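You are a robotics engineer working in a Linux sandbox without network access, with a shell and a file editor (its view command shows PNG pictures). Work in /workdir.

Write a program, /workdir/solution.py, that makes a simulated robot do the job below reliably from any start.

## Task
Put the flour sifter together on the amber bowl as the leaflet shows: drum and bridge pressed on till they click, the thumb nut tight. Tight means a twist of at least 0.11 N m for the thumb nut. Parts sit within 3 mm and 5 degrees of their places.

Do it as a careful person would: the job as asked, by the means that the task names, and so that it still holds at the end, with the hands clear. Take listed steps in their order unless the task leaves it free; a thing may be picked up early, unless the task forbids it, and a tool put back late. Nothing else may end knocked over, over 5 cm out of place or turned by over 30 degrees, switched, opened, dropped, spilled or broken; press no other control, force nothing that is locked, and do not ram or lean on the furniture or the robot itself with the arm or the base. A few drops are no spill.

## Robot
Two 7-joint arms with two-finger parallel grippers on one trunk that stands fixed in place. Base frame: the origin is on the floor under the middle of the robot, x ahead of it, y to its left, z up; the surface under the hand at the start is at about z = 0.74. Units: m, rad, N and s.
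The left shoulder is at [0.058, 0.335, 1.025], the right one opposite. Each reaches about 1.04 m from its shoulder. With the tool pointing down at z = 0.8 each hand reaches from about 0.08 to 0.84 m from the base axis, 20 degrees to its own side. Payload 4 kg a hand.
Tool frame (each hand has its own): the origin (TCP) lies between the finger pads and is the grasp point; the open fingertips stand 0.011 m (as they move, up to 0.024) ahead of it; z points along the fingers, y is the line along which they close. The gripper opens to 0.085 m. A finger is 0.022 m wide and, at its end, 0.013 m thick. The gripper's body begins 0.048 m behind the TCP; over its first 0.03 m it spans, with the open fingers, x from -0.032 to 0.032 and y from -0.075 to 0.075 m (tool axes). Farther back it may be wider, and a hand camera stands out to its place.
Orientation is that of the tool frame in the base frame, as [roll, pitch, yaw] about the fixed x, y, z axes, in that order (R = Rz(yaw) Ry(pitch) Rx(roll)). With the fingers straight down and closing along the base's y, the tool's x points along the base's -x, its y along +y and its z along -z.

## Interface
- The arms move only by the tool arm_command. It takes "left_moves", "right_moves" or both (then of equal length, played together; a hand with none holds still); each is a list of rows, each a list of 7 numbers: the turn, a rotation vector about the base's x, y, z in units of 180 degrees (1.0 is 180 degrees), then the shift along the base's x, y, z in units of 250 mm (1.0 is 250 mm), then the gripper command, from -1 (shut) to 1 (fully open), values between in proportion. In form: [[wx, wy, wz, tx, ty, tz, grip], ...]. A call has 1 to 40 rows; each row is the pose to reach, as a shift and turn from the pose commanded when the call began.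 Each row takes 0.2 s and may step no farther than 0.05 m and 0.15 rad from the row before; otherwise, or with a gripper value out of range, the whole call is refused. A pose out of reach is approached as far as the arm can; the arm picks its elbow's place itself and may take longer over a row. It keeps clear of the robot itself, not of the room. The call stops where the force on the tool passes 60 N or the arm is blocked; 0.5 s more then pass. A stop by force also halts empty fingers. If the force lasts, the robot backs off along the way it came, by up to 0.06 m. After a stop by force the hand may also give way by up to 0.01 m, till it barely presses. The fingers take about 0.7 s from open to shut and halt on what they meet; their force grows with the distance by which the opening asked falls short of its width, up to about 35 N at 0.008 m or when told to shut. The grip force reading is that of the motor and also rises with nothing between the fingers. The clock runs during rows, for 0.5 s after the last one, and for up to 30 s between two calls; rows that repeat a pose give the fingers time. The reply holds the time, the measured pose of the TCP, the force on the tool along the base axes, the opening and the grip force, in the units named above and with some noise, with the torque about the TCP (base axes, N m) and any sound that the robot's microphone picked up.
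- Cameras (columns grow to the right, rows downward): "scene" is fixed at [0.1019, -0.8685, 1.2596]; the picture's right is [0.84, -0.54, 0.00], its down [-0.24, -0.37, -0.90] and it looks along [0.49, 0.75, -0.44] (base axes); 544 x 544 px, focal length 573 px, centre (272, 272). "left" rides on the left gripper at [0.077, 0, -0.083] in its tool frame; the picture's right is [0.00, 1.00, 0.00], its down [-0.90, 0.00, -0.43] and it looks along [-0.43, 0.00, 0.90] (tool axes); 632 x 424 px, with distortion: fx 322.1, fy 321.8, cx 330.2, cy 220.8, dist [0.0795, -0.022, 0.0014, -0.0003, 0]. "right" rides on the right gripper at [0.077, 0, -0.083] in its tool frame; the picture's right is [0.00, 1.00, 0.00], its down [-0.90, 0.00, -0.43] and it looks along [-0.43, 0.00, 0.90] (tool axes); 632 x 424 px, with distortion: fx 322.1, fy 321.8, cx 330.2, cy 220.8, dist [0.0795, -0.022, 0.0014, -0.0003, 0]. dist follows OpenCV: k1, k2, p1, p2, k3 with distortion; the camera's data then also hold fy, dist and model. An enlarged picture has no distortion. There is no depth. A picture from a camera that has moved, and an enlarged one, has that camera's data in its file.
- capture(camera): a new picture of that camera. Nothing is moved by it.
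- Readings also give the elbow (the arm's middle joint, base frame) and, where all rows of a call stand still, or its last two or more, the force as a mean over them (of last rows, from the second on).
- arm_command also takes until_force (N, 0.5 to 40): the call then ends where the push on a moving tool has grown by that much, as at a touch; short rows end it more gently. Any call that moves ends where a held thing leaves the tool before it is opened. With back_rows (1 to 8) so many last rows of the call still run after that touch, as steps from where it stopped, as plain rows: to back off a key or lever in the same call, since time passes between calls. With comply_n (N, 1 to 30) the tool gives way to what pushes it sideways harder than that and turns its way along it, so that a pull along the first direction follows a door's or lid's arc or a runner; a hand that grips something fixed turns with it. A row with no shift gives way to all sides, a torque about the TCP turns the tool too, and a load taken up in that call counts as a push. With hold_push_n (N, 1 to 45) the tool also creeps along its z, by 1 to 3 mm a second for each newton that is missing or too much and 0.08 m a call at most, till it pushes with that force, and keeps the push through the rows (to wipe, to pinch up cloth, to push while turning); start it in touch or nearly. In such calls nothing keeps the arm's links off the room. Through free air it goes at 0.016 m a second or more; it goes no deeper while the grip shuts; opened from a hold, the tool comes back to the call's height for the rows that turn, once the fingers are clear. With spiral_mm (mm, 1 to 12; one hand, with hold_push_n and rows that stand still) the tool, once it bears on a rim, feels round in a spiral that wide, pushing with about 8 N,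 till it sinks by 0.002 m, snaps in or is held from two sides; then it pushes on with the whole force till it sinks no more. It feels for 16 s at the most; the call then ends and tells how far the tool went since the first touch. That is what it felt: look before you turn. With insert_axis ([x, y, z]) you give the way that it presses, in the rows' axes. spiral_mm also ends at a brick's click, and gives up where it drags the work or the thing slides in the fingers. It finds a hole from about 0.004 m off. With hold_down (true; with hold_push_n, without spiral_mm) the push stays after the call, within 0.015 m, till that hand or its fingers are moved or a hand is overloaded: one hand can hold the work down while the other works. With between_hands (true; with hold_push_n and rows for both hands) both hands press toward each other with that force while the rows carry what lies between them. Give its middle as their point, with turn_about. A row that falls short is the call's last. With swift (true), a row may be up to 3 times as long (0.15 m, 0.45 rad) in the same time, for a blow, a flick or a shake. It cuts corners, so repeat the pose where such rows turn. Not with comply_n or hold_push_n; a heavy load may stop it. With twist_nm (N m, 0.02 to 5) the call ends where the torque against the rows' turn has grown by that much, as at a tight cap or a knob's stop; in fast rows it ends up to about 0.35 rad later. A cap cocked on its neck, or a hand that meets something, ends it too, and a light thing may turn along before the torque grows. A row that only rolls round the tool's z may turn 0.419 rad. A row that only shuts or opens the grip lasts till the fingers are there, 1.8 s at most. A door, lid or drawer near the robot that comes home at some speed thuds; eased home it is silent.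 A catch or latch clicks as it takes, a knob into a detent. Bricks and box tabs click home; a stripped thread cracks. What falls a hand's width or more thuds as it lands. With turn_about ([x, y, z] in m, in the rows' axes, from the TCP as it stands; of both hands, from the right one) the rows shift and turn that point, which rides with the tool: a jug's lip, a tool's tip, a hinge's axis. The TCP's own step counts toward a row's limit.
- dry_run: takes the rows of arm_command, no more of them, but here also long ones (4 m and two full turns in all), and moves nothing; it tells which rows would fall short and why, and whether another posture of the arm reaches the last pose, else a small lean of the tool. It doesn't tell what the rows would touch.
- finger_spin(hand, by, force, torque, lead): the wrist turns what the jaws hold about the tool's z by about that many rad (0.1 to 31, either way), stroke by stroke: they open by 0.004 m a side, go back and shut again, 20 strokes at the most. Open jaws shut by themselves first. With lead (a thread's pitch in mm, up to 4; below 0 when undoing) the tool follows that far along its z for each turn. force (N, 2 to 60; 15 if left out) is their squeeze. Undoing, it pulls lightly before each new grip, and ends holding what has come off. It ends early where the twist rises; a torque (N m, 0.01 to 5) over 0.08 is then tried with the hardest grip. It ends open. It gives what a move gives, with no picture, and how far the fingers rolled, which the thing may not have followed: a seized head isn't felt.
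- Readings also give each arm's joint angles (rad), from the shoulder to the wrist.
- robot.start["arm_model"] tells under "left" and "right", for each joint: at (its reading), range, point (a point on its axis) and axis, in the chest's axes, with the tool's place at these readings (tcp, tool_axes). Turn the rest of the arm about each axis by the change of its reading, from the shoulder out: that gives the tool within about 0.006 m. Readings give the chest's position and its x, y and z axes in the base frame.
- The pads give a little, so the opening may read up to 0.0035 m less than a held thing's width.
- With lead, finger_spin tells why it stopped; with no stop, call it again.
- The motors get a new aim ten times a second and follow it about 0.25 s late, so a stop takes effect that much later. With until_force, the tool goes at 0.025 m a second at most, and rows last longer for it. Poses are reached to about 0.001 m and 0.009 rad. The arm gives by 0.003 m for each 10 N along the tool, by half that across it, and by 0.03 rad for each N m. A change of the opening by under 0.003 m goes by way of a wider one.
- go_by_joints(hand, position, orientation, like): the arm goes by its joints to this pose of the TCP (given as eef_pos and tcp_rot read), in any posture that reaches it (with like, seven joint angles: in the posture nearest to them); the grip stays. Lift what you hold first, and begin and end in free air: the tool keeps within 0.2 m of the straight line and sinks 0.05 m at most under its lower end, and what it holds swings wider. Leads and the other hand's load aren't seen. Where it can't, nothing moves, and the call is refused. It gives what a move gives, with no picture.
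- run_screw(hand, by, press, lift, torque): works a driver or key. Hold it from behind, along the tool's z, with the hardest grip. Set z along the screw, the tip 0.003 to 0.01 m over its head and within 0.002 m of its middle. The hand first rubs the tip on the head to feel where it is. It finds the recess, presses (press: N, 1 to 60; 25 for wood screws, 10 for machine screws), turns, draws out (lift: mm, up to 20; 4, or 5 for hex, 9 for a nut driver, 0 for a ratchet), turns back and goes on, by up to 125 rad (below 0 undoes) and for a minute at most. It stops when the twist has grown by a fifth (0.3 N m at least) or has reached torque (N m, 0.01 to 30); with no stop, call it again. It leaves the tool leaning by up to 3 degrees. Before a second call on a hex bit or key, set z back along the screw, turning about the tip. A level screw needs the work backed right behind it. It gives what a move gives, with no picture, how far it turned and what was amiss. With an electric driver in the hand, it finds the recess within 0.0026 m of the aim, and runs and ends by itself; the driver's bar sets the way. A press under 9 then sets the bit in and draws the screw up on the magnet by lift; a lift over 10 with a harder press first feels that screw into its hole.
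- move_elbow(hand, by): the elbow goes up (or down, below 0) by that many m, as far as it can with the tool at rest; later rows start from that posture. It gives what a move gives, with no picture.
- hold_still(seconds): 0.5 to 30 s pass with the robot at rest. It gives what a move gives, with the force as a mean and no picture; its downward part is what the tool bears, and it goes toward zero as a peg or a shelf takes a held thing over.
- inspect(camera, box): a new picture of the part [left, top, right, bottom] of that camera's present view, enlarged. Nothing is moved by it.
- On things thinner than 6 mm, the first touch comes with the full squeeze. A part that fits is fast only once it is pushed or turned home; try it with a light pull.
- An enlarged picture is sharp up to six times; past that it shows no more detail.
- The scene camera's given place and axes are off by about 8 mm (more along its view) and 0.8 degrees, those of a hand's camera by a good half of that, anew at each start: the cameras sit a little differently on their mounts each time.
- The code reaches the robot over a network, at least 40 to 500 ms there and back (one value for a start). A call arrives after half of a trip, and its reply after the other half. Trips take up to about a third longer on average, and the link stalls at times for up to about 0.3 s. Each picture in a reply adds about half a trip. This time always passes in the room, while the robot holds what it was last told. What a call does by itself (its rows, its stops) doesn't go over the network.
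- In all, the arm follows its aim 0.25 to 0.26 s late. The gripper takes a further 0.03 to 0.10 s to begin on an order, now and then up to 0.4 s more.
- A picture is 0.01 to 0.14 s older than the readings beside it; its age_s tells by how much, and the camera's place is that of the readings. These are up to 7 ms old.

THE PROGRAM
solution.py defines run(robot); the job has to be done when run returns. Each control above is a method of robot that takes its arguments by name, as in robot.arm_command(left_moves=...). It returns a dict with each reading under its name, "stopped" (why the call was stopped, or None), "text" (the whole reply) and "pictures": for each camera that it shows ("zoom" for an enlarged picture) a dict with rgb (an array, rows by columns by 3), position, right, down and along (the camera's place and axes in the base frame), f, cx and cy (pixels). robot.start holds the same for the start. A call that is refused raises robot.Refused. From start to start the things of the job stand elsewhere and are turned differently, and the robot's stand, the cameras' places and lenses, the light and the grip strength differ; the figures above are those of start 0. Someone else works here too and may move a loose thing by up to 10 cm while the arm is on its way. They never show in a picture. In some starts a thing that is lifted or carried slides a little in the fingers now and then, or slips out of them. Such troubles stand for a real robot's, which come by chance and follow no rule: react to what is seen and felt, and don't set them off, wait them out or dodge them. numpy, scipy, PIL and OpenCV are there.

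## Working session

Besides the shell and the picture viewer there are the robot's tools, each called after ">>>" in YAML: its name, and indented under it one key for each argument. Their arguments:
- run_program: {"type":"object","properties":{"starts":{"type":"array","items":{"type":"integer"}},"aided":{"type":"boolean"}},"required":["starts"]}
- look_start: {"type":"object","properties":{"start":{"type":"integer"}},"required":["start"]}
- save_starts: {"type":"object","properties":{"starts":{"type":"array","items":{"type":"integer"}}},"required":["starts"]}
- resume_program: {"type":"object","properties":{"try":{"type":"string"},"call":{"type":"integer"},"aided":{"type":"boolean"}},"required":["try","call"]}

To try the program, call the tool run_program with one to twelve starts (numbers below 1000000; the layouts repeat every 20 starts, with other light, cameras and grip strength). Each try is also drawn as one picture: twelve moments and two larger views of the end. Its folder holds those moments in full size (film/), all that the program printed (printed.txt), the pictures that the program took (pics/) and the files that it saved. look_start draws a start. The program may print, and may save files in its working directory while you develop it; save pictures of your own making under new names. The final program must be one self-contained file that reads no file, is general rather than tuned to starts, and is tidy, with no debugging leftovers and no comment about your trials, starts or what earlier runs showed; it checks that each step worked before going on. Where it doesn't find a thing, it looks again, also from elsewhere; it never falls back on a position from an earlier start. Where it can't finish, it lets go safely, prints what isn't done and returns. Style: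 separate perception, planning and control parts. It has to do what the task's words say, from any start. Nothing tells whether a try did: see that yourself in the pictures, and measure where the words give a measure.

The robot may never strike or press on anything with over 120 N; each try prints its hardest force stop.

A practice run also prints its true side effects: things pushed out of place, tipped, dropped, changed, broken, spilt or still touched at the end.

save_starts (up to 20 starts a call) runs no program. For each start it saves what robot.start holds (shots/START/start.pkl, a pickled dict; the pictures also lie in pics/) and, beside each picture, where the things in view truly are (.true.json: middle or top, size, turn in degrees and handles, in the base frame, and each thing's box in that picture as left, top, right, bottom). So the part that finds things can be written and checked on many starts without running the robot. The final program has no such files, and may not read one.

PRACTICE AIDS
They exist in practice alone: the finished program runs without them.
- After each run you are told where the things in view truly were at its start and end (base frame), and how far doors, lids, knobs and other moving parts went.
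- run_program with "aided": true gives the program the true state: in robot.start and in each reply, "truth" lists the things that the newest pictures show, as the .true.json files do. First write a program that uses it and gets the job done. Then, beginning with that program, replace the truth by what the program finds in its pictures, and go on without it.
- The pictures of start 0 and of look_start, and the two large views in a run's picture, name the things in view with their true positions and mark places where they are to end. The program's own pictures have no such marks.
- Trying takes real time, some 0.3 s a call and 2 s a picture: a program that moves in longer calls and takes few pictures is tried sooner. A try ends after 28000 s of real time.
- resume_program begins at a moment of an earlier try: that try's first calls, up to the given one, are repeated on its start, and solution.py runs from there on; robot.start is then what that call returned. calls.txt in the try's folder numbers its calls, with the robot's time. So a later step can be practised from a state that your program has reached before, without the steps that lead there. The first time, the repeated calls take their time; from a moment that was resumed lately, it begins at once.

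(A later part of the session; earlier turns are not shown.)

>>> run_program:
  starts: [500,501,502,503]
  aided: true

```text
start 500: the program ran to its end; ended at 904 s after 412 calls; force stops 0; side effects: none; picture: runs/033_start500/film.png
truly, at the start (base frame, m): amber bowl middle [0.548, -0.069, 0.77], turned -65.0 degrees; sifter collar middle [0.407, 0.228, 0.757], turned -94.0 degrees; mesh disc middle [0.572, 0.183, 0.754], turned -91.0 degrees; sifter paddle middle [0.588, -0.373, 0.79], turned 3.0 degrees; sifter crank middle [0.617, -0.516, 0.762], turned 179.0 degrees; sifter drum middle [0.441, -0.406, 0.775], turned -170.0 degrees; sifter bridge middle [0.542, 0.385, 0.755], turned 43.0 degrees; thumb nut middle [0.474, -0.235, 0.747], turned 153.0 degrees; mesh tray middle [0.494, 0.224, 0.746], turned -91.0 degrees; drum tray middle [0.51, -0.395, 0.746], turned -90.0 degrees; sifter leaflet middle [0.792, -0.09, 0.873], turned -90.0 degrees
truly, at the end (base frame, m): amber bowl middle [0.544, -0.07, 0.77], turned -69.0 degrees; sifter collar middle [0.544, -0.069, 0.803], turned -98.0 degrees; mesh disc middle [0.543, -0.07, 0.813], turned -94.0 degrees; sifter paddle middle [0.544, -0.069, 0.853], turned -5.0 degrees; sifter crank middle [0.547, -0.042, 0.894], turned 84.0 degrees; sifter drum middle [0.543, -0.088, 0.837], turned 177.0 degrees; sifter bridge middle [0.544, -0.069, 0.865], turned -3.0 degrees; thumb nut middle [0.544, -0.068, 0.895], turned 149.0 degrees; drum tray middle [0.51, -0.395, 0.746], turned -90.0 degrees; mesh tray middle [0.494, 0.224, 0.746], turned -91.0 degrees
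Setback: the collar is not where it was.
Setback in lay the right hand met something on its way down
Setback: the crank is not to be seen.

start 501: the program ran to its end; ended at 426 s after 241 calls; force stops 0; side effects: sf crank is still touched; picture: runs/033_start501/film.png
truly, at the start (base frame, m): amber bowl middle [0.511, 0.041, 0.77], turned 173.0 degrees; sifter collar middle [0.355, 0.295, 0.757], turned -179.0 degrees; mesh disc middle [0.54, 0.247, 0.754], turned 30.0 degrees; sifter paddle middle [0.545, -0.245, 0.79], turned -45.0 degrees; sifter crank middle [0.352, -0.079, 0.758], turned -21.0 degrees; sifter drum middle [0.382, -0.269, 0.775], turned -180.0 degrees; sifter bridge middle [0.575, 0.373, 0.756], turned -178.0 degrees; thumb nut middle [0.449, -0.4, 0.751], turned -89.0 degrees; mesh tray middle [0.46, 0.315, 0.746], turned -90.0 degrees; drum tray middle [0.46, -0.295, 0.746], turned -90.0 degrees; sifter leaflet middle [0.742, 0.01, 0.873], turned -90.0 degrees
truly, at the end (base frame, m): amber bowl middle [0.511, 0.041, 0.77], turned 173.0 degrees; sifter collar middle [0.511, 0.04, 0.803], turned -180.0 degrees; mesh disc middle [0.511, 0.04, 0.813], turned 30.0 degrees; sifter paddle middle [0.511, 0.039, 0.853], turned 0.0 degrees; sifter crank middle [0.358, -0.092, 0.968], turned -13.0 degrees; sifter drum middle [0.511, 0.059, 0.837], turned 0.0 degrees; sifter bridge middle [0.511, 0.04, 0.865], turned -180.0 degrees; thumb nut middle [0.449, -0.4, 0.751], turned -89.0 degrees; drum tray middle [0.46, -0.295, 0.746], turned -90.0 degrees; sifter leaflet middle [0.742, 0.01, 0.873], turned -90.0 degrees
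Setback in lay go_by_joints was refused: it found no way there; nothing moved
CRASH Setback('go_by_joints was refused: it found no way there; nothing moved')

start 502: the program ran to its end; ended at 904 s after 440 calls; force stops 0; side effects: none; picture: runs/033_start502/film.png
truly, at the start (base frame, m): amber bowl middle [0.429, -0.078, 0.77], turned 112.0 degrees; sifter collar middle [0.376, 0.181, 0.757], turned -89.0 degrees; mesh disc middle [0.54, 0.2, 0.754], turned 17.0 degrees; sifter paddle middle [0.527, -0.312, 0.79], turned 57.0 degrees; sifter crank middle [0.4, -0.345, 0.762], turned 140.0 degrees; sifter drum middle [0.337, -0.459, 0.775], turned 87.0 degrees; sifter bridge middle [0.536, 0.306, 0.755], turned -176.0 degrees; thumb nut middle [0.602, -0.507, 0.751], turned -96.0 degrees; mesh tray middle [0.454, 0.222, 0.746], turned -89.0 degrees; sifter leaflet middle [0.747, -0.04, 0.873], turned -89.0 degrees; drum tray middle [0.46, -0.395, 0.746], turned -90.0 degrees
truly, at the end (base frame, m): amber bowl middle [0.428, -0.078, 0.77], turned 112.0 degrees; sifter collar middle [0.427, -0.077, 0.803], turned -88.0 degrees; mesh disc middle [0.426, -0.077, 0.813], turned 19.0 degrees; sifter paddle middle [0.427, -0.077, 0.853], turned 88.0 degrees; sifter crank middle [0.428, -0.05, 0.894], turned 88.0 degrees; sifter drum middle [0.428, -0.096, 0.837], turned -179.0 degrees; sifter bridge middle [0.427, -0.077, 0.865], turned -179.0 degrees; thumb nut middle [0.427, -0.076, 0.895], turned -93.0 degrees; drum tray middle [0.461, -0.395, 0.746], turned -90.0 degrees; mesh tray middle [0.454, 0.222, 0.746], turned -89.0 degrees
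Setback in lay the right hand met something on its way down
Setback: the crank is not to be seen.
Setback: the right hand met something on its way down.

start 503: the program ran to its end; ended at 458 s after 280 calls; force stops 0; side effects: sf crank is still touched; picture: runs/033_start503/film.png
truly, at the start (base frame, m): amber bowl middle [0.611, -0.11, 0.77], turned 34.0 degrees; sifter collar middle [0.472, 0.174, 0.757], turned -90.0 degrees; mesh disc middle [0.619, 0.207, 0.754], turned -176.0 degrees; sifter paddle middle [0.628, -0.392, 0.79], turned -173.0 degrees; sifter crank middle [0.628, -0.477, 0.762], turned 3.0 degrees; sifter drum middle [0.417, -0.34, 0.775], turned 76.0 degrees; sifter bridge middle [0.474, 0.32, 0.756], turned 44.0 degrees; thumb nut middle [0.453, -0.485, 0.751], turned 59.0 degrees; mesh tray middle [0.549, 0.215, 0.746], turned -90.0 degrees; drum tray middle [0.544, -0.4, 0.746], turned -87.0 degrees
truly, at the end (base frame, m): amber bowl middle [0.611, -0.11, 0.77], turned 34.0 degrees; sifter collar middle [0.612, -0.11, 0.803], turned -89.0 degrees; mesh disc middle [0.612, -0.11, 0.813], turned -175.0 degrees; sifter paddle middle [0.612, -0.111, 0.853], turned -180.0 degrees; sifter crank middle [0.621, -0.471, 0.972], turned 4.0 degrees; sifter drum middle [0.612, -0.129, 0.837], turned -180.0 degrees; sifter bridge middle [0.612, -0.11, 0.865], turned 0.0 degrees; thumb nut middle [0.453, -0.485, 0.751], turned 59.0 degrees; drum tray middle [0.544, -0.4, 0.746], turned -87.0 degrees
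Setback: the collar is not where it was.
Setback in lay go_by_joints was refused: it found no way there; nothing moved
CRASH Setback('go_by_joints was refused: it found no way there; nothing moved')
```

```bash
cd /workdir/dev; for s in 500 501; do echo == $s; awk '/grasp crank/{f=1} f' ../runs/033_start$s/out.txt | head -34 | sed 's/arm_co //;s/: the force on the tool changed.*got/ TOUCH/' | cut -c1-260; done; grep -B3 "grasp crank" ../runs/033_start50[0-3]/out.txt | grep option
```

```text
== 500
>> grasp crank right
  c242 t394 r 20  p[ 634.1 -426.1  834.8] f[0.4, 0.1, -0.5] w27.7 q[ 0.7  1.4  1.3  1.1 -0.5  1.3 -1.3] 
  c243 t395 r 2  p[ 633.9 -426.4  834.6] f[0.4, -0.1, 0.9] w35.7 q[ 0.7  1.4  1.3  1.1 -0.5  1.3 -1.3] 
    fit#180 crank v[63] at[ 642.2 -516.9  743.4] yaw178.2 tilt1.2 d[-0.1  0.3 -0.5  1.   0.1  0.2] sup0.98 col0.67
  c245 t399 r 16  p[ 592.2 -534.4  878.5] f[0.9, 1.1, 0.0] w35.7 q[-0.6  1.3  0.4  0.6 -1.1  2.  -0.8] 
  c246 t403 r 18 {'until_force': 4} p[ 591.5 -534.5  824.4] f[0.3, 0.7, 1.0] w35.7 q[-0.7  1.4  0.3  0.6 -1.   1.9 -0.8] 
    fit#181 crank v[64] at[ 642.7 -516.4  745. ] yaw178.5 tilt0.2 d[ 0.6  0.5  1.6  0.6 -1.   0.3] sup0.76 col0.76
    fit#182 crank v[63, 64] at[ 642.6 -516.1  744.9] yaw178.6 tilt0.1 d[-0.1  0.3 -0.1  0.1  0.1  0.2] sup0.85 col0.69
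  c248 t405 r 2  p[ 592.5 -535.   824.7] f[0.3, 0.3, -0.9] w35.7 q[-0.7  1.4  0.3  0.6 -1.   2.  -0.8] 
  c249 t408 r 16 {'until_force': 4} p[ 592.6 -535.3  779. ] f[-0.2, -0.5, 0.5] w35.7 q[-0.7  1.5  0.3  0.5 -1.   1.9 -0.8] 
  c250 t410 r 2  p[ 592.6 -535.4  779. ] f[-0.3, 0.1, -0.1] w18.0 q[-0.7  1.5  0.3  0.5 -1.   1.9 -0.8] 
  c251 t411 r 4  p[ 592.  -535.3  793.8] f[0.4, -0.7, -0.6] w18.0 q[-0.7  1.4  0.2  0.6 -1.   1.9 -0.8] 
    fit#183 crank v[65] at[ 642.4 -515.8  759.9] yaw178.6 tilt0.0 d[ 0.5  0.2  0.3  0.1 -0.1 -0. ] sup0.91 col0.54
    fit#184 crank v[65] at[ 642.  -515.   759.4] yaw178.9 tilt2.6 d[ 0.   1.  -0.2 -2.5  0.1  0.3] sup0.98 col0.68
>> in hand [-0.37 -0.02  0.99 -0.28  2.5  -0.1 ]
  c253 t419 r 32  p[ 588.1 -500.8  829.6] f[0.3, 0.8, -0.9] w18.0 q[-1.1  1.1 -1.   1.5  0.5  0.9  1.1] 
  c254 t421 r 5  p[ 588.5 -497.8  800.3] f[-1.2, -0.5, 0.8] w18.0 q[-1.1  1.2 -1.1  1.4  0.5  0.9  1.3] 
  c255 t427 r 30 {'until_force': 3} p[ 588.6 -497.6  774.2] f[-0.1, 0.3, 1.5] w18.0 q[-1.1  1.2 -1.   1.4  0.5  0.9  1.3] | stopped in row 28 (right hand) TOUCH
>> seated [  12.79 -375.46 -100.63   90.43  -22.35  -21.65]
  c256 t428 r 2  p[ 588.6 -497.6  774.2] f[0.1, 0.7, -0.3] w35.5 q[-1.1  1.2 -1.   1.4  0.5  0.9  1.3] 
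  c257 t430 r 5  p[ 588.  -498.5  824.1] f[-0.1, 0.1, 0.8] w35.5 q[-1.1  1.2 -1.1  1.4  0.5  0.9  1.3] 
>> LAID crank [0.574, -0.472, 0.754] tilt 92 yaw -28.0 call 259
  option left 108.1 [  0.  14.  26. -37.  37.  84.]
  option right 107.7 [  0.  14.  26. -37.  37.  84.]
   DRY right hand would fall short: row 27, 28 (row 27: joint 6, 7 at its end (1 is at the shoulder); short by 0.017 m and 0.227 rad; another posture of the arm reaches the last pose)
  c261 t434 r 15  p[ 369.7 -559.3 1000.2] f[1.0, 0.5, 0.1] w35.5 q[-1.2  0.3 -0.8  1.7  0.3  1.2  0.4] 
   DRY left hand would fall short: row 19, 20, 21, 22, 23, 24, 25, 26, 27, 28 (row 19: joint 4 at its end (1 is at the shoulder); short by 0.004 m and 0.035 rad; another posture of the arm reaches the last p
>> grasp thumb nut right
  c265 t439 r 16  p[ 464.7 -148.2  973.7] f[-0.4, -0.5, -0.3] w35.5 q[ 0.6  0.6 -0.2  1.4  0.5  1.5 -2.5] 
  c266 t440 r 2  p[ 464.7 -148.   973.5] f[-0.6, 1.1, 0.5] w39.8 q[ 0.6  0.6 -0.2  1.4  0.5  1.5 -2.5] 
    fit#185 thumb nut v[66] at[ 474.6 -234.9  740.8] yaw0.0 tilt0.5 d[ 0.1 -0.3  0.3 -0.9  0.  -0. ] sup0.83 col0.75
  c268 t442 r 5  p[ 474.9 -219.5  973.2] f[0.0, -0.7, -0.3] w39.8 q[ 0.7  0.8 -0.   1.4  0.7  1.7 -2.5] 
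  c269 t449 r 40 {'until_force': 4} p[ 474.9 -218.8  843.6] f[-1.1, -0.5, 1.4] w39.8 q[ 0.7  1.  -0.   1.4  0.7  1.5 -2.7] | stopped in row 32 (right hand) TOUCH
>> Setback in lay the right hand met something on its way down
== 501
>> grasp crank left
  c225 t396 l 18  p[402.1 -10.3 970.7] f[0.5, -0.8, 0.0] w45.6 q[-0.1  0.8 -1.1  1.6  0.2  1.1  1. ] 
  c226 t397 l 2  p[402.  -10.4 970.6] f[-0.2, -0.4, 0.4] w35.7 q[-0.1  0.8 -1.1  1.6  0.2  1.1  1. ] 
    fit#204 crank v[57] at[328.4 -69.  739.3] yaw-21.1 tilt1.1 d[-0.1  0.1 -0.8  0.7  0.1  0.2] sup0.93 col0.43
  c228 t401 l 11  p[ 369.  -104.4  970.4] f[-0.8, -0.3, 0.5] w35.7 q[1.3 1.1 0.4 0.6 0.3 2.1 1. ] 
  c229 t410 l 40 {'until_force': 4} p[ 369.  -104.4  821.6] f[-0.6, 0.1, 0.2] w35.7 q[1.3 1.3 0.3 0.7 0.3 1.8 0.8] 
    fit#205 crank v[58] at[328.6 -68.2 739.8] yaw-20.3 tilt0.6 d[ 0.2  0.8  0.5 -0.6  0.1  0.9] sup0.92 col0.74
    fit#206 crank v[57, 58] at[328.6 -69.  740.2] yaw-21.0 tilt0.2 d[ 0.  -0.8  0.4 -0.3 -0.5 -0.7] sup0.94 col0.55
  c231 t412 l 2  p[ 369.1 -103.3  822.3] f[0.2, -1.0, -0.4] w35.7 q[1.3 1.3 0.3 0.8 0.3 1.8 0.8] 
  c232 t415 l 16 {'until_force': 4} p[ 369.1 -103.5  775. ] f[0.3, -0.4, -0.3] w35.7 q[1.3 1.3 0.3 0.7 0.3 1.7 0.7] 
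  c233 t417 l 2  p[ 369.1 -103.4  774.9] f[0.7, 0.0, -0.6] w17.9 q[1.3 1.3 0.3 0.7 0.3 1.7 0.7] 
  c234 t418 l 4  p[ 369.1 -103.2  789.9] f[-0.5, -0.1, -0.5] w17.9 q[1.3 1.3 0.3 0.7 0.3 1.7 0.8] 
    fit#207 crank v[59] at[328.5 -68.5 755.2] yaw-21.0 tilt0.1 d[-0.1  0.3  0.1 -0.  -0.1  0. ] sup0.96 col0.66
    fit#208 crank v[59] at[328.4 -67.5 755. ] yaw-20.3 tilt0.3 d[-0.2  1.4 -0.2  0.3 -0.   0.7] sup0.95 col0.69
>> in hand [-0.24  0.22  0.15  0.07 -0.03 -0.11]
  c236 t422 l 40  p[ 376.4 -108.   973.3] f[-0.6, 1.8, -0.3] w17.9 q[1.3 1.1 0.6 0.5 0.1 2.1 0.9] | left hand out of reach, approached as far as the arm can: row 12 (row 12: joint 6 at its end (1 is at the shoulder); short by 0.006 m and 0.087 rad)
  c237 t423 l 2  p[ 375.4 -108.7  979.4] f[0.0, -0.7, -1.1] w17.9 q[1.3 1.1 0.6 0.5 0.1 2.  0.9] | left hand out of reach, approached as far as the arm can: row 1 (row 1: joint 6 at its end (1 is at the shoulder); short by 0.017 m and 0.017 rad)
>> Setback in lay go_by_joints was refused: it found no way there; nothing moved
  c238 t424 l 33  p[ 377.9 -110.7  980.6] f[0.1, -0.2, 0.2] w17.9 q[1.3 1.1 0.6 0.5 0.  2.1 0.9] | left hand out of reach, approached as far as the arm can: row 2 (row 2: joint 6 at its end (1 is at the shoulder); short by 0.006 m and 0.105 rad)
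  c239 t425 l 2  p[ 377.9 -110.9  987.7] f[0.2, -0.6, -0.6] w17.9 q[1.3 1.1 0.6 0.5 0.1 2.1 0.9] | left hand out of reach, approached as far as the arm can: row 1 (row 1: joint 6 at its end (1 is at the shoulder); short by 0.014 m and 0.017 rad)
Traceback (most recent call last):
  File "solution.py", line 1732, in run
    try: _run(robot)
         ~~~~^^^^^^^
  File "solution.py", line 1635, in run
    print('Setback in lay', e); job.let_go()
                                ~~~~~~~~~~^^
  File "solution.py", line 1557, in let_go
    self.put_down(arm)
    ~~~~~~~~~~~~~^^^^^
  File "solution.py", line 1441, in put_down
    self.bench.travel(arm, shift(z=0.025) @ tool)
    ~~~~~~~~~~~~~~~~~^^^^^^^^^^^^^^^^^^^^^^^^^^^^
  File "solution.py", line 1205, in travel
../runs/033_start500/out.txt-  option left 1453.9 [ 50.  18.  36. -37. -37. -84.]
../runs/033_start500/out.txt-  option right 10.2 [ 50.  20.  33. -45. -45. -82.]
../runs/033_start500/out.txt-  option left 596.5 [ 50.  20.  33. -45.  45.  82.]
../runs/033_start500/out.txt-  option right 11.5 [ 50.  18.  36. -37.  37.  84.]
../runs/033_start500/out.txt-  option left 256.3 [ 16.   0.  28. -22.   0. 179.]
../runs/033_start500/out.txt-  option right 3.5 [50. -0. 38.  0.  0. 60.]
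../runs/033_start501/out.txt-  option left 29.0 [ 50. -18.  36.  37. -37.  84.]
../runs/033_start501/out.txt-  option right 48.1 [ 50. -20.  33.  45.  45. -82.]
../runs/033_start502/out.txt-  option left 253.9 [ 50.  18.  36. -37.  37.  84.]
../runs/033_start502/out.txt-  option right 14.4 [ 50.  20.  33. -45.  45.  82.]
../runs/033_start502/out.txt-  option left 47.7 [ 50.  18.  36. -37.  37.  84.]
../runs/033_start502/out.txt-  option right 10.6 [ 50.  20.  33. -45.  45.  82.]
../runs/033_start502/out.txt-  option left 168.3 [ 16.   0.  28.   0. -14.   0.]
../runs/033_start502/out.txt-  option right 3.3 [50. -0. 38.  0.  0. 45.]
../runs/033_start503/out.txt-  option left 1198.4 [ 50. -18.  36.  37. -37.  84.]
../runs/033_start503/out.txt-  option right 15.3 [ 50. -18.  36.  37. -37.  84.]
```

```bash
cd /workdir/dev; for s in 500 502; do echo == $s; awk '/not to be seen/{f=1} f' ../runs/033_start$s/out.txt | grep -v "^  c.*\] $" | grep -v "fit#.*v\[[0-9]*, [0-9]*, [0-9]*, " | head -48 | sed 's/arm_co //;s/: the force on the tool changed.*got/ TOUCH/' | cut -c1-210; done
```

```text
== 500
>> Setback: the crank is not to be seen.
    fit#199 crank v[75, 76] at[ 601.6 -471.9  743.7] yaw152.1 tilt3.4 d[ 2.6  4.1  1.7  3.  -1.4  6.9] sup0.43 col0.52
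    fit#200 crank v[75, 76] at[ 557.5 -448.6  743.7] yaw-27.7 tilt3.8 d[ 0.5 -2.6  1.7  3.2 -2.1  6.5] sup0.47 col0.48
    fit#201 crank v[75, 76] at[ 581.8 -522.6  742.9] yaw69.7 tilt0.3 d[-3.2 -4.7  0.9  0.2 -0.3 -1.1] sup0.31 col0.24
    fit#202 crank v[75, 76] at[ 559.8 -443.9  754.5] yaw-27.8 tilt92.4 d[-0.2  1.   2.5  0.4 -0.2  1.7] sup0.92 col0.57
    fit#203 crank v[75, 76] at[ 599.5 -476.2  754. ] yaw152.1 tilt87.7 d[ 0.5 -4.3  2.   4.  -1.7 -1.6] sup0.78 col0.62
    fit#204 crank v[75, 76] at[ 631.2 -421.9  751. ] yaw-111.0 tilt100.1 d[  8.2   2.1  -1.    0.8  -8.5 -16.3] sup0.27 col0.13
    fit#205 crank v[75, 76] at[ 555.5 -453.1  754.3] yaw-27.8 tilt87.8 d[ -1.5   0.9   2.3   4.1  -1.1 -13.6] sup0.83 col0.56
    fit#206 crank v[75, 76] at[ 604.3 -467.5  754.2] yaw152.2 tilt92.0 d[2.3 1.5 2.2 0.2 0.5 2.3] sup0.76 col0.64
    fit#207 crank v[75, 76] at[ 585.  -520.2  753.8] yaw61.8 tilt93.0 d[ 7.  -3.2  1.8  0.7 -1.7  8. ] sup0.29 col0.40
    fit#208 crank v[75, 76] at[ 557.2 -447.3  753.9] yaw-27.7 tilt64.3 d[-2.8 -2.3  1.9  2.  -1.3  4.4] sup0.49 col0.55
    fit#209 crank v[75, 76] at[ 601.5 -473.4  753.8] yaw152.2 tilt64.7 d[ 5.5  1.5  1.8 -2.2  1.6  2.1] sup0.47 col0.58
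    fit#210 crank v[75, 76] at[ 620.2 -425.9  751.7] yaw-102.9 tilt61.8 d[ 0.2 -1.9 -0.3  0.4  0.2 -7.6] sup0.21 col0.19
    fit#211 crank v[75, 76] at[ 557.4 -450.2  753.9] yaw-27.8 tilt64.7 d[ 0.5  3.8  1.9 -2.5  1.2 -3.5] sup0.49 col0.51
    fit#212 crank v[75, 76] at[ 605.9 -462.9  751.2] yaw152.3 tilt66.5 d[ 3.9  3.1 -0.8  4.1 -1.9 -1.7] sup0.45 col0.51
    fit#213 crank v[75, 76] at[ 581.  -517.8  750. ] yaw58.9 tilt68.6 d[-0.  -0.8 -2.  -4.9 -4.7  3.7] sup0.32 col0.29
    fit#226 thumb nut v[77, 78] at[ 474.4 -234.6  740.7] yaw-0.0 tilt0.1 d[ 0.2 -0.2 -1.3  0.1 -0.1  0. ] sup0.95 col0.77
    fit#227 thumb nut v[77, 78] at[ 474.5 -234.7  740.6] yaw0.0 tilt0.4 d[-1.7  5.7 -1.4 -0.4 -0.3  0. ] sup0.95 col0.78
    fit#228 thumb nut v[77, 78] at[ 474.4 -234.6  740.7] yaw-0.0 tilt0.3 d[-1.7 -6.2 -1.3  0.2 -0.2  0. ] sup0.94 col0.77
    fit#229 thumb nut v[77, 78] at[ 475.1 -235.7  754.9] yaw1.4 tilt98.7 d[  2.3  -0.2  -0.1   8.6   1.4 -10. ] sup0.38 col0.57
    fit#230 thumb nut v[77, 78] at[ 477.4 -240.2  753.2] yaw-169.1 tilt84.7 d[ 2.1 -0.9 -1.8  5.3  0.9  1.8] sup0.42 col0.72
    fit#231 thumb nut v[77, 78] at[ 476.2 -236.3  751.4] yaw-80.1 tilt91.3 d[ 3.1 -0.5 -3.6 -0.1 -1.3 22. ] sup0.42 col0.66
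>> survey {'crank': [560, -444, 755], 'thumb': [474, -235, 741], 'bowl': [547, -69, 741], 'colla': [547, -69, 791], 'mesh ': [547, -69, 803], 'drum': [547, -69, 807], 'paddl': [547, -69, 807], 'bridg': [547, -6
>> truth {'bowl': ([0.548, -0.069, 0.77], 0), 'collar': ([0.548, -0.069, 0.803], 0), 'mesh d': ([0.547, -0.07, 0.813], 0), 'paddle': ([0.547, -0.07, 0.853], 0), 'crank': ([0.574, -0.472, 0.754], 92), 'drum': ([
  option left 596.5 [ 50.  20.  33. -45.  45.  82.]
  option right 11.5 [ 50.  18.  36. -37.  37.  84.]
>> grasp crank right
    fit#232 crank v[79] at[ 560.4 -444.5  754.2] yaw-27.7 tilt91.8 d[ 0.6 -0.6 -0.3 -0.5  0.3  0.2] sup0.99 col0.63
    fit#233 crank v[80] at[ 560.7 -442.7  754.5] yaw-26.8 tilt92.5 d[0.3 1.8 0.2 0.8 0.2 0.9] sup0.93 col0.76
    fit#234 crank v[79, 80] at[ 560.6 -444.1  755.1] yaw-27.7 tilt92.0 d[-0.1 -1.4  0.7 -0.6 -0.3 -0.9] sup0.98 col0.64
    fit#235 crank v[81] at[ 560.3 -444.7  769.8] yaw-27.6 tilt92.2 d[ 0.  -0.1  0.2  0.1  0.   0.1] sup0.98 col0.58
    fit#236 crank v[81] at[ 560.2 -445.   769.9] yaw-27.3 tilt92.6 d[-0.  -0.4  0.3  0.6 -0.1  0.4] sup0.98 col0.59
>> in hand [-0.08 -0.09 -0.21 -0.11 -0.08 -0.04]
  c325 t556 r 30 {'until_force': 3} p[ 611.6 -455.1  779.6] f[0.1, -0.4, -0.6] w18.1 q[ 0.4  1.4  1.   0.9 -0.3  1.5 -1.9] | stopped in row 29 (right hand) TOUCH
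>> seated [  11.75 -377.32 -109.76   -0.17   -0.09  -30.09]
  option left 256.3 [ 16.   0.  28. -22.   0. 179.]
  option right 3.5 [50. -0. 38.  0.  0. 60.]
>> grasp crank right
    fit#237 crank v[82] at[ 559.7 -447.4  743.2] yaw-29.8 tilt0.4 d[ 0.8 -1.4 -0.8 -0.3 -0.3  0.2] sup0.83 col0.75
  c336 t583 r 23  p[ 591.3 -446.6  869.5] f[0.8, 0.2, 0.4] w35.6 q[ 0.4  1.3  1.8  1.6  1.6 -1.8 -3.1] | right hand out of reach, approached as far as the arm can: row 15 (row 15: joint 7 at its end (1 is at th
  c337 t584 r 4  p[ 590.  -446.7  891.9] f[0.1, 0.6, 0.4] w35.6 q[ 0.4  1.3  1.8  1.6  1.6 -1.8 -3.1] | right hand out of reach, approached as far as the arm can: row 1 (row 1: joint 7 at its end (1 is at the s
    fit#238 crank v[83] at[ 559.1 -446.4  743.8] yaw-30.1 tilt0.1 d[-0.6  1.1  0.5  0.2  0.2 -0.3] sup0.94 col0.60
    fit#239 crank v[82, 83] at[ 559.  -446.6  744.3] yaw-30.0 tilt0.1 d[-0.1 -0.2  0.6  0.1  0.2  0.2] sup0.89 col0.63
    fit#240 crank v[84] at[ 559.4 -446.2  759.2] yaw-30.2 tilt0.3 d[ 0.3  0.3 -0.3 -0.1 -0.2 -0.3] sup1.00 col0.51
    fit#241 crank v[84] at[ 559.5 -445.7  758.4] yaw-30.2 tilt0.5 d[ 0.4  0.7 -1.1  0.2 -0.2 -0.3] sup0.98 col0.57
>> in hand [-0.43  0.05  0.31  0.15 -0.15  0.27]
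    fit#242 crank v[85] at[547.8 -69.2 936.2] yaw89.2 tilt0.2 d[-0.1 -0.1 -0.   0.  -0.1 -0. ] sup0.97 col0.74
    fit#243 crank v[85] at[547.9 -69.2 936.2] yaw89.2 tilt0.8 d[ 0.  -0.1  0.1 -0.2 -0.7  0. ] sup0.97 col0.73
== 502
>> Setback: the crank is not to be seen.
    fit#225 crank v[70, 71] at[ 411.1 -441.6  746.5] yaw135.8 tilt1.9 d[-1.9  0.8  4.5  1.8 -0.7  1.2] sup0.42 col0.43
    fit#226 crank v[70, 71] at[ 376.4 -404.1  743.6] yaw-44.1 tilt1.2 d[ 1.5  0.3  1.6 -0.7  1.  -2.8] sup0.38 col0.53
    fit#227 crank v[70, 71] at[ 392.5 -385.5  741.1] yaw-71.7 tilt1.0 d[-4.4  0.9 -0.9 -0.6  0.8  5. ] sup0.31 col0.52
    fit#228 crank v[70, 71] at[ 408.8 -444.4  754.4] yaw135.8 tilt92.0 d[-2.2  0.1  2.4  0.1  0.  -2.6] sup0.98 col0.67
    fit#229 crank v[70, 71] at[ 380.  -402.5  754.1] yaw-44.2 tilt88.1 d[ 5.1  6.   2.1 -2.8  2.7  0.7] sup0.79 col0.67
    fit#230 crank v[70, 71] at[ 412.7 -372.8  747.5] yaw-136.7 tilt93.1 d[-4.3  2.6 -4.5  1.  -2.8  4.3] sup0.28 col0.37
    fit#231 crank v[70, 71] at[ 377.7 -414.1  754.5] yaw-44.1 tilt91.9 d[-3.3  3.3  2.5  0.2 -0.  -6.9] sup0.65 col0.66
    fit#232 crank v[70, 71] at[ 415.7 -437.2  754.1] yaw135.8 tilt88.0 d[-1.2  1.3  2.1 -2.8  2.8 -2.5] sup0.82 col0.68
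    fit#233 crank v[70, 71] at[ 409.6 -361.9  747.4] yaw-136.7 tilt87.3 d[ 1.6  4.6 -4.6 -1.1 -5.7  0.3] sup0.33 col0.34
    fit#234 crank v[70, 71] at[ 404.6 -447.7  751.3] yaw135.8 tilt68.5 d[-3.3 -3.3 -0.7 -4.6  4.6  1.5] sup0.51 col0.63
    fit#235 crank v[70, 71] at[ 378.  -404.3  754. ] yaw-44.3 tilt70.4 d[-2.9  4.1  2.   5.6 -6.2  7.6] sup0.55 col0.71
    fit#236 crank v[70, 71] at[ 414.2 -370.9  752.1] yaw-137.7 tilt63.1 d[-2.8  1.5  0.1 -1.1 -0.4  5.1] sup0.27 col0.32
    fit#237 crank v[70, 71] at[ 376.3 -420.2  751.4] yaw-44.1 tilt68.4 d[-4.6 -2.8 -0.6 -4.7  4.4 -7.9] sup0.48 col0.55
    fit#238 crank v[70, 71] at[ 414.6 -439.9  753.8] yaw135.9 tilt70.3 d[ 0.6 -1.4  1.8  6.2 -5.5 -2.4] sup0.55 col0.67
    fit#239 crank v[70, 71] at[ 412.7 -370.1  756.3] yaw-133.7 tilt64.9 d[ 1.7 -3.6  4.3 -0.4  4.4  1.1] sup0.32 col0.37
    fit#252 thumb nut v[72, 73] at[ 603.1 -507.   744.1] yaw-0.0 tilt0.7 d[ 0.1  0.6  2.1  0.5 -0.5  0. ] sup0.69 col0.79
    fit#253 thumb nut v[72, 73] at[ 603.3 -506.9  744.2] yaw-0.0 tilt1.2 d[-5.8 -1.3  2.2  0.7 -0.9  0. ] sup0.71 col0.79
    fit#254 thumb nut v[72, 73] at[ 603.1 -507.1  744.1] yaw-0.0 tilt0.6 d[-1.9  6.5  2.1  0.2 -0.5  0. ] sup0.69 col0.80
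    fit#255 thumb nut v[72, 73] at[ 606.6 -509.8  760.9] yaw-4.3 tilt91.9 d[ 3.  -1.2  5.9  1.9 -0.4  0.4] sup0.38 col0.60
    fit#256 thumb nut v[72, 73] at[ 603.4 -511.2  749.3] yaw173.5 tilt105.0 d[  0.6   1.4  -5.7 -15.    0.9  -4.2] sup0.49 col0.79
    fit#257 thumb nut v[72, 73] at[ 617.3 -533.5  756.2] yaw-166.5 tilt83.8 d[  5.1  -5.6   1.2   5.7   2.5 -12.8] sup0.35 col0.44
    fit#258 thumb nut v[74, 75] at[ 603.3 -507.1  742.4] yaw-0.0 tilt0.3 d[-0.6 -0.5  0.4  0.2 -0.2  0. ] sup0.87 col0.86
    fit#259 thumb nut v[74, 75] at[ 603.3 -507.1  742.4] yaw0.0 tilt0.1 d[ 1.4  5.4  0.4 -0.1 -0.1  0. ] sup0.86 col0.86
    fit#260 thumb nut v[74, 75] at[ 603.3 -507.   742.4] yaw-0.0 tilt0.4 d[-6.6 -2.5  0.4  0.2 -0.4  0. ] sup0.87 col0.86
    fit#261 thumb nut v[74, 75] at[ 605.5 -508.9  759.9] yaw-14.3 tilt96.0 d[ 1.7  1.   4.9  5.7 -1.8  2. ] sup0.35 col0.67
    fit#262 thumb nut v[74, 75] at[ 604.5 -500.7  751. ] yaw-9.7 tilt83.2 d[-0.7  1.  -4.  -6.7  1.2  0.7] sup0.36 col0.88
    fit#263 thumb nut v[74, 75] at[ 613.7 -493.9  754.1] yaw-28.7 tilt85.6 d[ 0.6 -3.5 -0.9 -3.9  2.1 -1. ] sup0.28 col0.72
>> survey {'crank': [409, -444, 754], 'thumb': [603, -507, 742], 'bowl': [429, -77, 741], 'colla': [429, -77, 791], 'mesh ': [429, -77, 804], 'drum': [429, -77, 807], 'paddl': [429, -77, 807], 'bridg': [429, -7
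>> truth {'bowl': ([0.429, -0.078, 0.77], 0), 'collar': ([0.43, -0.077, 0.803], 0), 'mesh d': ([0.43, -0.077, 0.813], 0), 'paddle': ([0.43, -0.077, 0.853], 0), 'crank': ([0.404, -0.413, 0.754], 92), 'drum': ([0
  option left 47.7 [ 50.  18.  36. -37.  37.  84.]
  option right 10.6 [ 50.  20.  33. -45.  45.  82.]
>> grasp crank right
    fit#264 crank v[76] at[ 409.1 -443.8  754.1] yaw135.8 tilt91.9 d[ 0.3  0.6 -0.3 -0.1 -0.1  0.1] sup0.95 col0.69
    fit#265 crank v[77] at[ 408.8 -444.3  754.9] yaw135.6 tilt92.7 d[-0.3 -0.5  0.8 -0.3  0.8 -0.2] sup0.98 col0.88
    fit#266 crank v[76, 77] at[ 408.9 -444.2  754.9] yaw135.8 tilt92.1 d[ 0.1  0.   0.   0.2 -0.6  0.2] sup0.97 col0.72
    fit#267 crank v[78] at[ 409.3 -444.3  769.9] yaw135.6 tilt92.3 d[ 0.8 -0.8  0.3 -0.4 -0.1 -0.2] sup1.00 col0.75
    fit#268 crank v[78] at[ 409.4 -444.2  770. ] yaw135.7 tilt93.1 d[ 0.9 -0.7  0.5 -1.1  0.5 -0.1] sup1.00 col0.74
>> in hand [-0.18  1.17 -0.22 -0.13 -0.25  0.37]
  c312 t522 r 30 {'until_force': 3} p[ 466.  -439.   776.8] f[-0.8, 0.0, 0.7] w18.2 q[ 0.2  1.1 -0.1  1.7  0.9  1.3 -2.8] | stopped in row 28 (right hand) TOUCH
>> seated [ -17.69 -367.86 -109.93    0.08    0.05  -14.5 ]
  option left 168.3 [ 16.   0.  28.   0. -14.   0.]
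  option right 3.3 [50. -0. 38.  0.  0. 45.]
>> grasp crank right
   DRY right hand would fall short: row 5, 6, 7, 8, 9, 10, 11 (row 5: joint 4 at its end (1 is at the shoulder); short by 0.001 m and 0.122 rad; another posture of the arm reaches the last pose)
    fit#269 crank v[79] at[ 411.7 -446.2  743.3] yaw-15.0 tilt1.0 d[-0.3 -1.2 -0.7 -0.5  0.8  0. ] sup0.97 col0.67
    fit#270 crank v[80] at[ 412.3 -445.6  743.7] yaw-14.8 tilt0.2 d[ 0.6  0.6  0.4  0.4 -0.7  0.1] sup0.99 col0.67
    fit#271 crank v[79, 80] at[ 412.3 -445.8  744.2] yaw-14.8 tilt0.3 d[-0.  -0.2  0.5 -0.2 -0.   0.1] sup0.98 col0.64
```

```bash
cd /workdir/dev; for f in ../runs/0{29,30}*/out.txt; do grep -B3 "grasp crank" $f | grep option | sort -k3 -n | head -1; done | cut -c1-70; grep -B14 -A3 ">> Setback: the right hand met" ../runs/033_start502/out.txt | sed 's/arm_co //;s/: the force on the tool changed.*got/ TOUCH/' | cut -c1-230
```

```text
  option right 4.2 [50. -0. 38.  0.  0. 30.]
  option right 11.6 [ 16.   0.  28.   0. -14.   0.]
  option right 2.9 [50. -0. 38.  0.  0. 15.]
  option right 2.8 [50. -0. 38.  0.  0. 15.]
  option right 3.5 [ 50.   0.  38.   0.   0. -45.]
  option right 3.0 [ 16.   0.  28.   0. -14.   0.]
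  option right 2.8 [50.  0. 38.  0.  0.  0.]
  option left 1.5 [22.  0. 26.  0.  0.  0.]
  option right 3.1 [ 50.   0.  38.   0.   0. -15.]
  option right 2.9 [50. -0. 38.  0.  0. 15.]
  option right 2.0 [ 22.  -0.  26.   0.   0. 180.]
  option right 3.2 [ 50.   0.  38.   0.   0. -30.]
  option right 3.8 [50. -0. 38.  0.  0. 60.]
  option right 2.9 [ 50.   0.  38.   0.   0. -15.]
  option right 3.4 [50. -0. 38.  0.  0. 60.]
  option right 2.5 [50.  0. 38.  0.  0.  0.]
  option right 1.7 [22.  0. 26.  0.  0.  0.]
  option right 2.9 [50. -0. 38.  0.  0. 15.]
  option right 3.4 [50. -0. 38.  0.  0. 30.]
  option right 1.4 [22.  0. 26.  0.  0.  0.]
  option right 4.5 [50. -0. 38.  0.  0. 30.]
    fit#278 paddle v[83, 84] at[429.4 -76.9 807.8] yaw90.0 tilt0.2 d[-0.2  0.   0.8  0.2  0.1 -0.1] sup0.82 col0.46
>> checked crank [ 0.    0.    0.49 -3.67 -0.86  0.03]
   TRUE crank [0.43, -0.05, 0.894] 90.0 4 [0.873, 0.915]
  option left 476.5 [-0.  0. 26.  0.  0.  0.]
  option right 21.6 [  0.  -0.  26.   0.   0. 150.]
>> grasp thumb nut right
  c344 t572 r 16  p[ 579.1 -436.5  851.5] f[0.0, 0.4, -0.1] w36.3 q[-0.2  0.8 -0.5  1.7  1.1  1.1 -1.4] 
  c345 t573 r 2  p[ 578.9 -436.8  852. ] f[-0.1, -0.4, -0.8] w38.4 q[-0.2  0.8 -0.5  1.7  1.2  1.1 -1.4] 
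    fit#279 thumb nut v[85] at[ 603.2 -507.   744.3] yaw0.0 tilt0.3 d[-0.1  0.1  1.9 -0.3 -0.1 -0. ] sup0.74 col0.95
  c347 t575 r 6  p[ 602.1 -507.1  869.3] f[0.0, -0.1, 0.2] w38.4 q[-0.7  0.9 -0.8  1.3  0.6  1.2 -0.6] 
  c348 t580 r 23 {'until_force': 4} p[ 602.7 -507.5  803.4] f[0.1, -0.5, 0.1] w38.4 q[-0.7  1.  -0.7  1.3  0.7  1.1 -0.7] 
    fit#280 thumb nut v[86] at[ 603.  -507.   744.4] yaw0.0 tilt0.1 d[-0.2  0.   0.1  0.2  0.3  0. ] sup0.73 col0.87
    fit#281 thumb nut v[85, 86] at[ 603.1 -507.   744.4] yaw0.0 tilt0.2 d[ 0.1 -0.   0.  -0.2 -0.2 -0. ] sup0.73 col0.89
  c350 t584 r 11 {'until_force': 4} p[ 601.6 -507.3  774.5] f[-0.1, -0.1, 1.8] w38.4 q[-0.7  1.  -0.7  1.4  0.7  1.  -0.7] | stopped in row 11 (right hand) TOUCH
>> Setback: the right hand met something on its way down.
  c351 t585 r 2  p[ 601.6 -507.3  774.5] f[-0.8, 0.1, -0.2] w52.4 q[-0.7  1.  -0.7  1.4  0.7  1.  -0.7] 
  c352 t587 r 5  p[ 601.7 -507.3  824.4] f[0.0, -0.1, -0.5] w52.4 q[-0.7  1.  -0.7  1.3  0.7  1.1 -0.7] 
  c353 t589 r 9  p[ 370.3 -560.3  999.7] f[-0.1, -0.7, -0.6] w52.4 q[-1.5  0.5 -1.2  1.7  0.5  1.3  0.2] 
```

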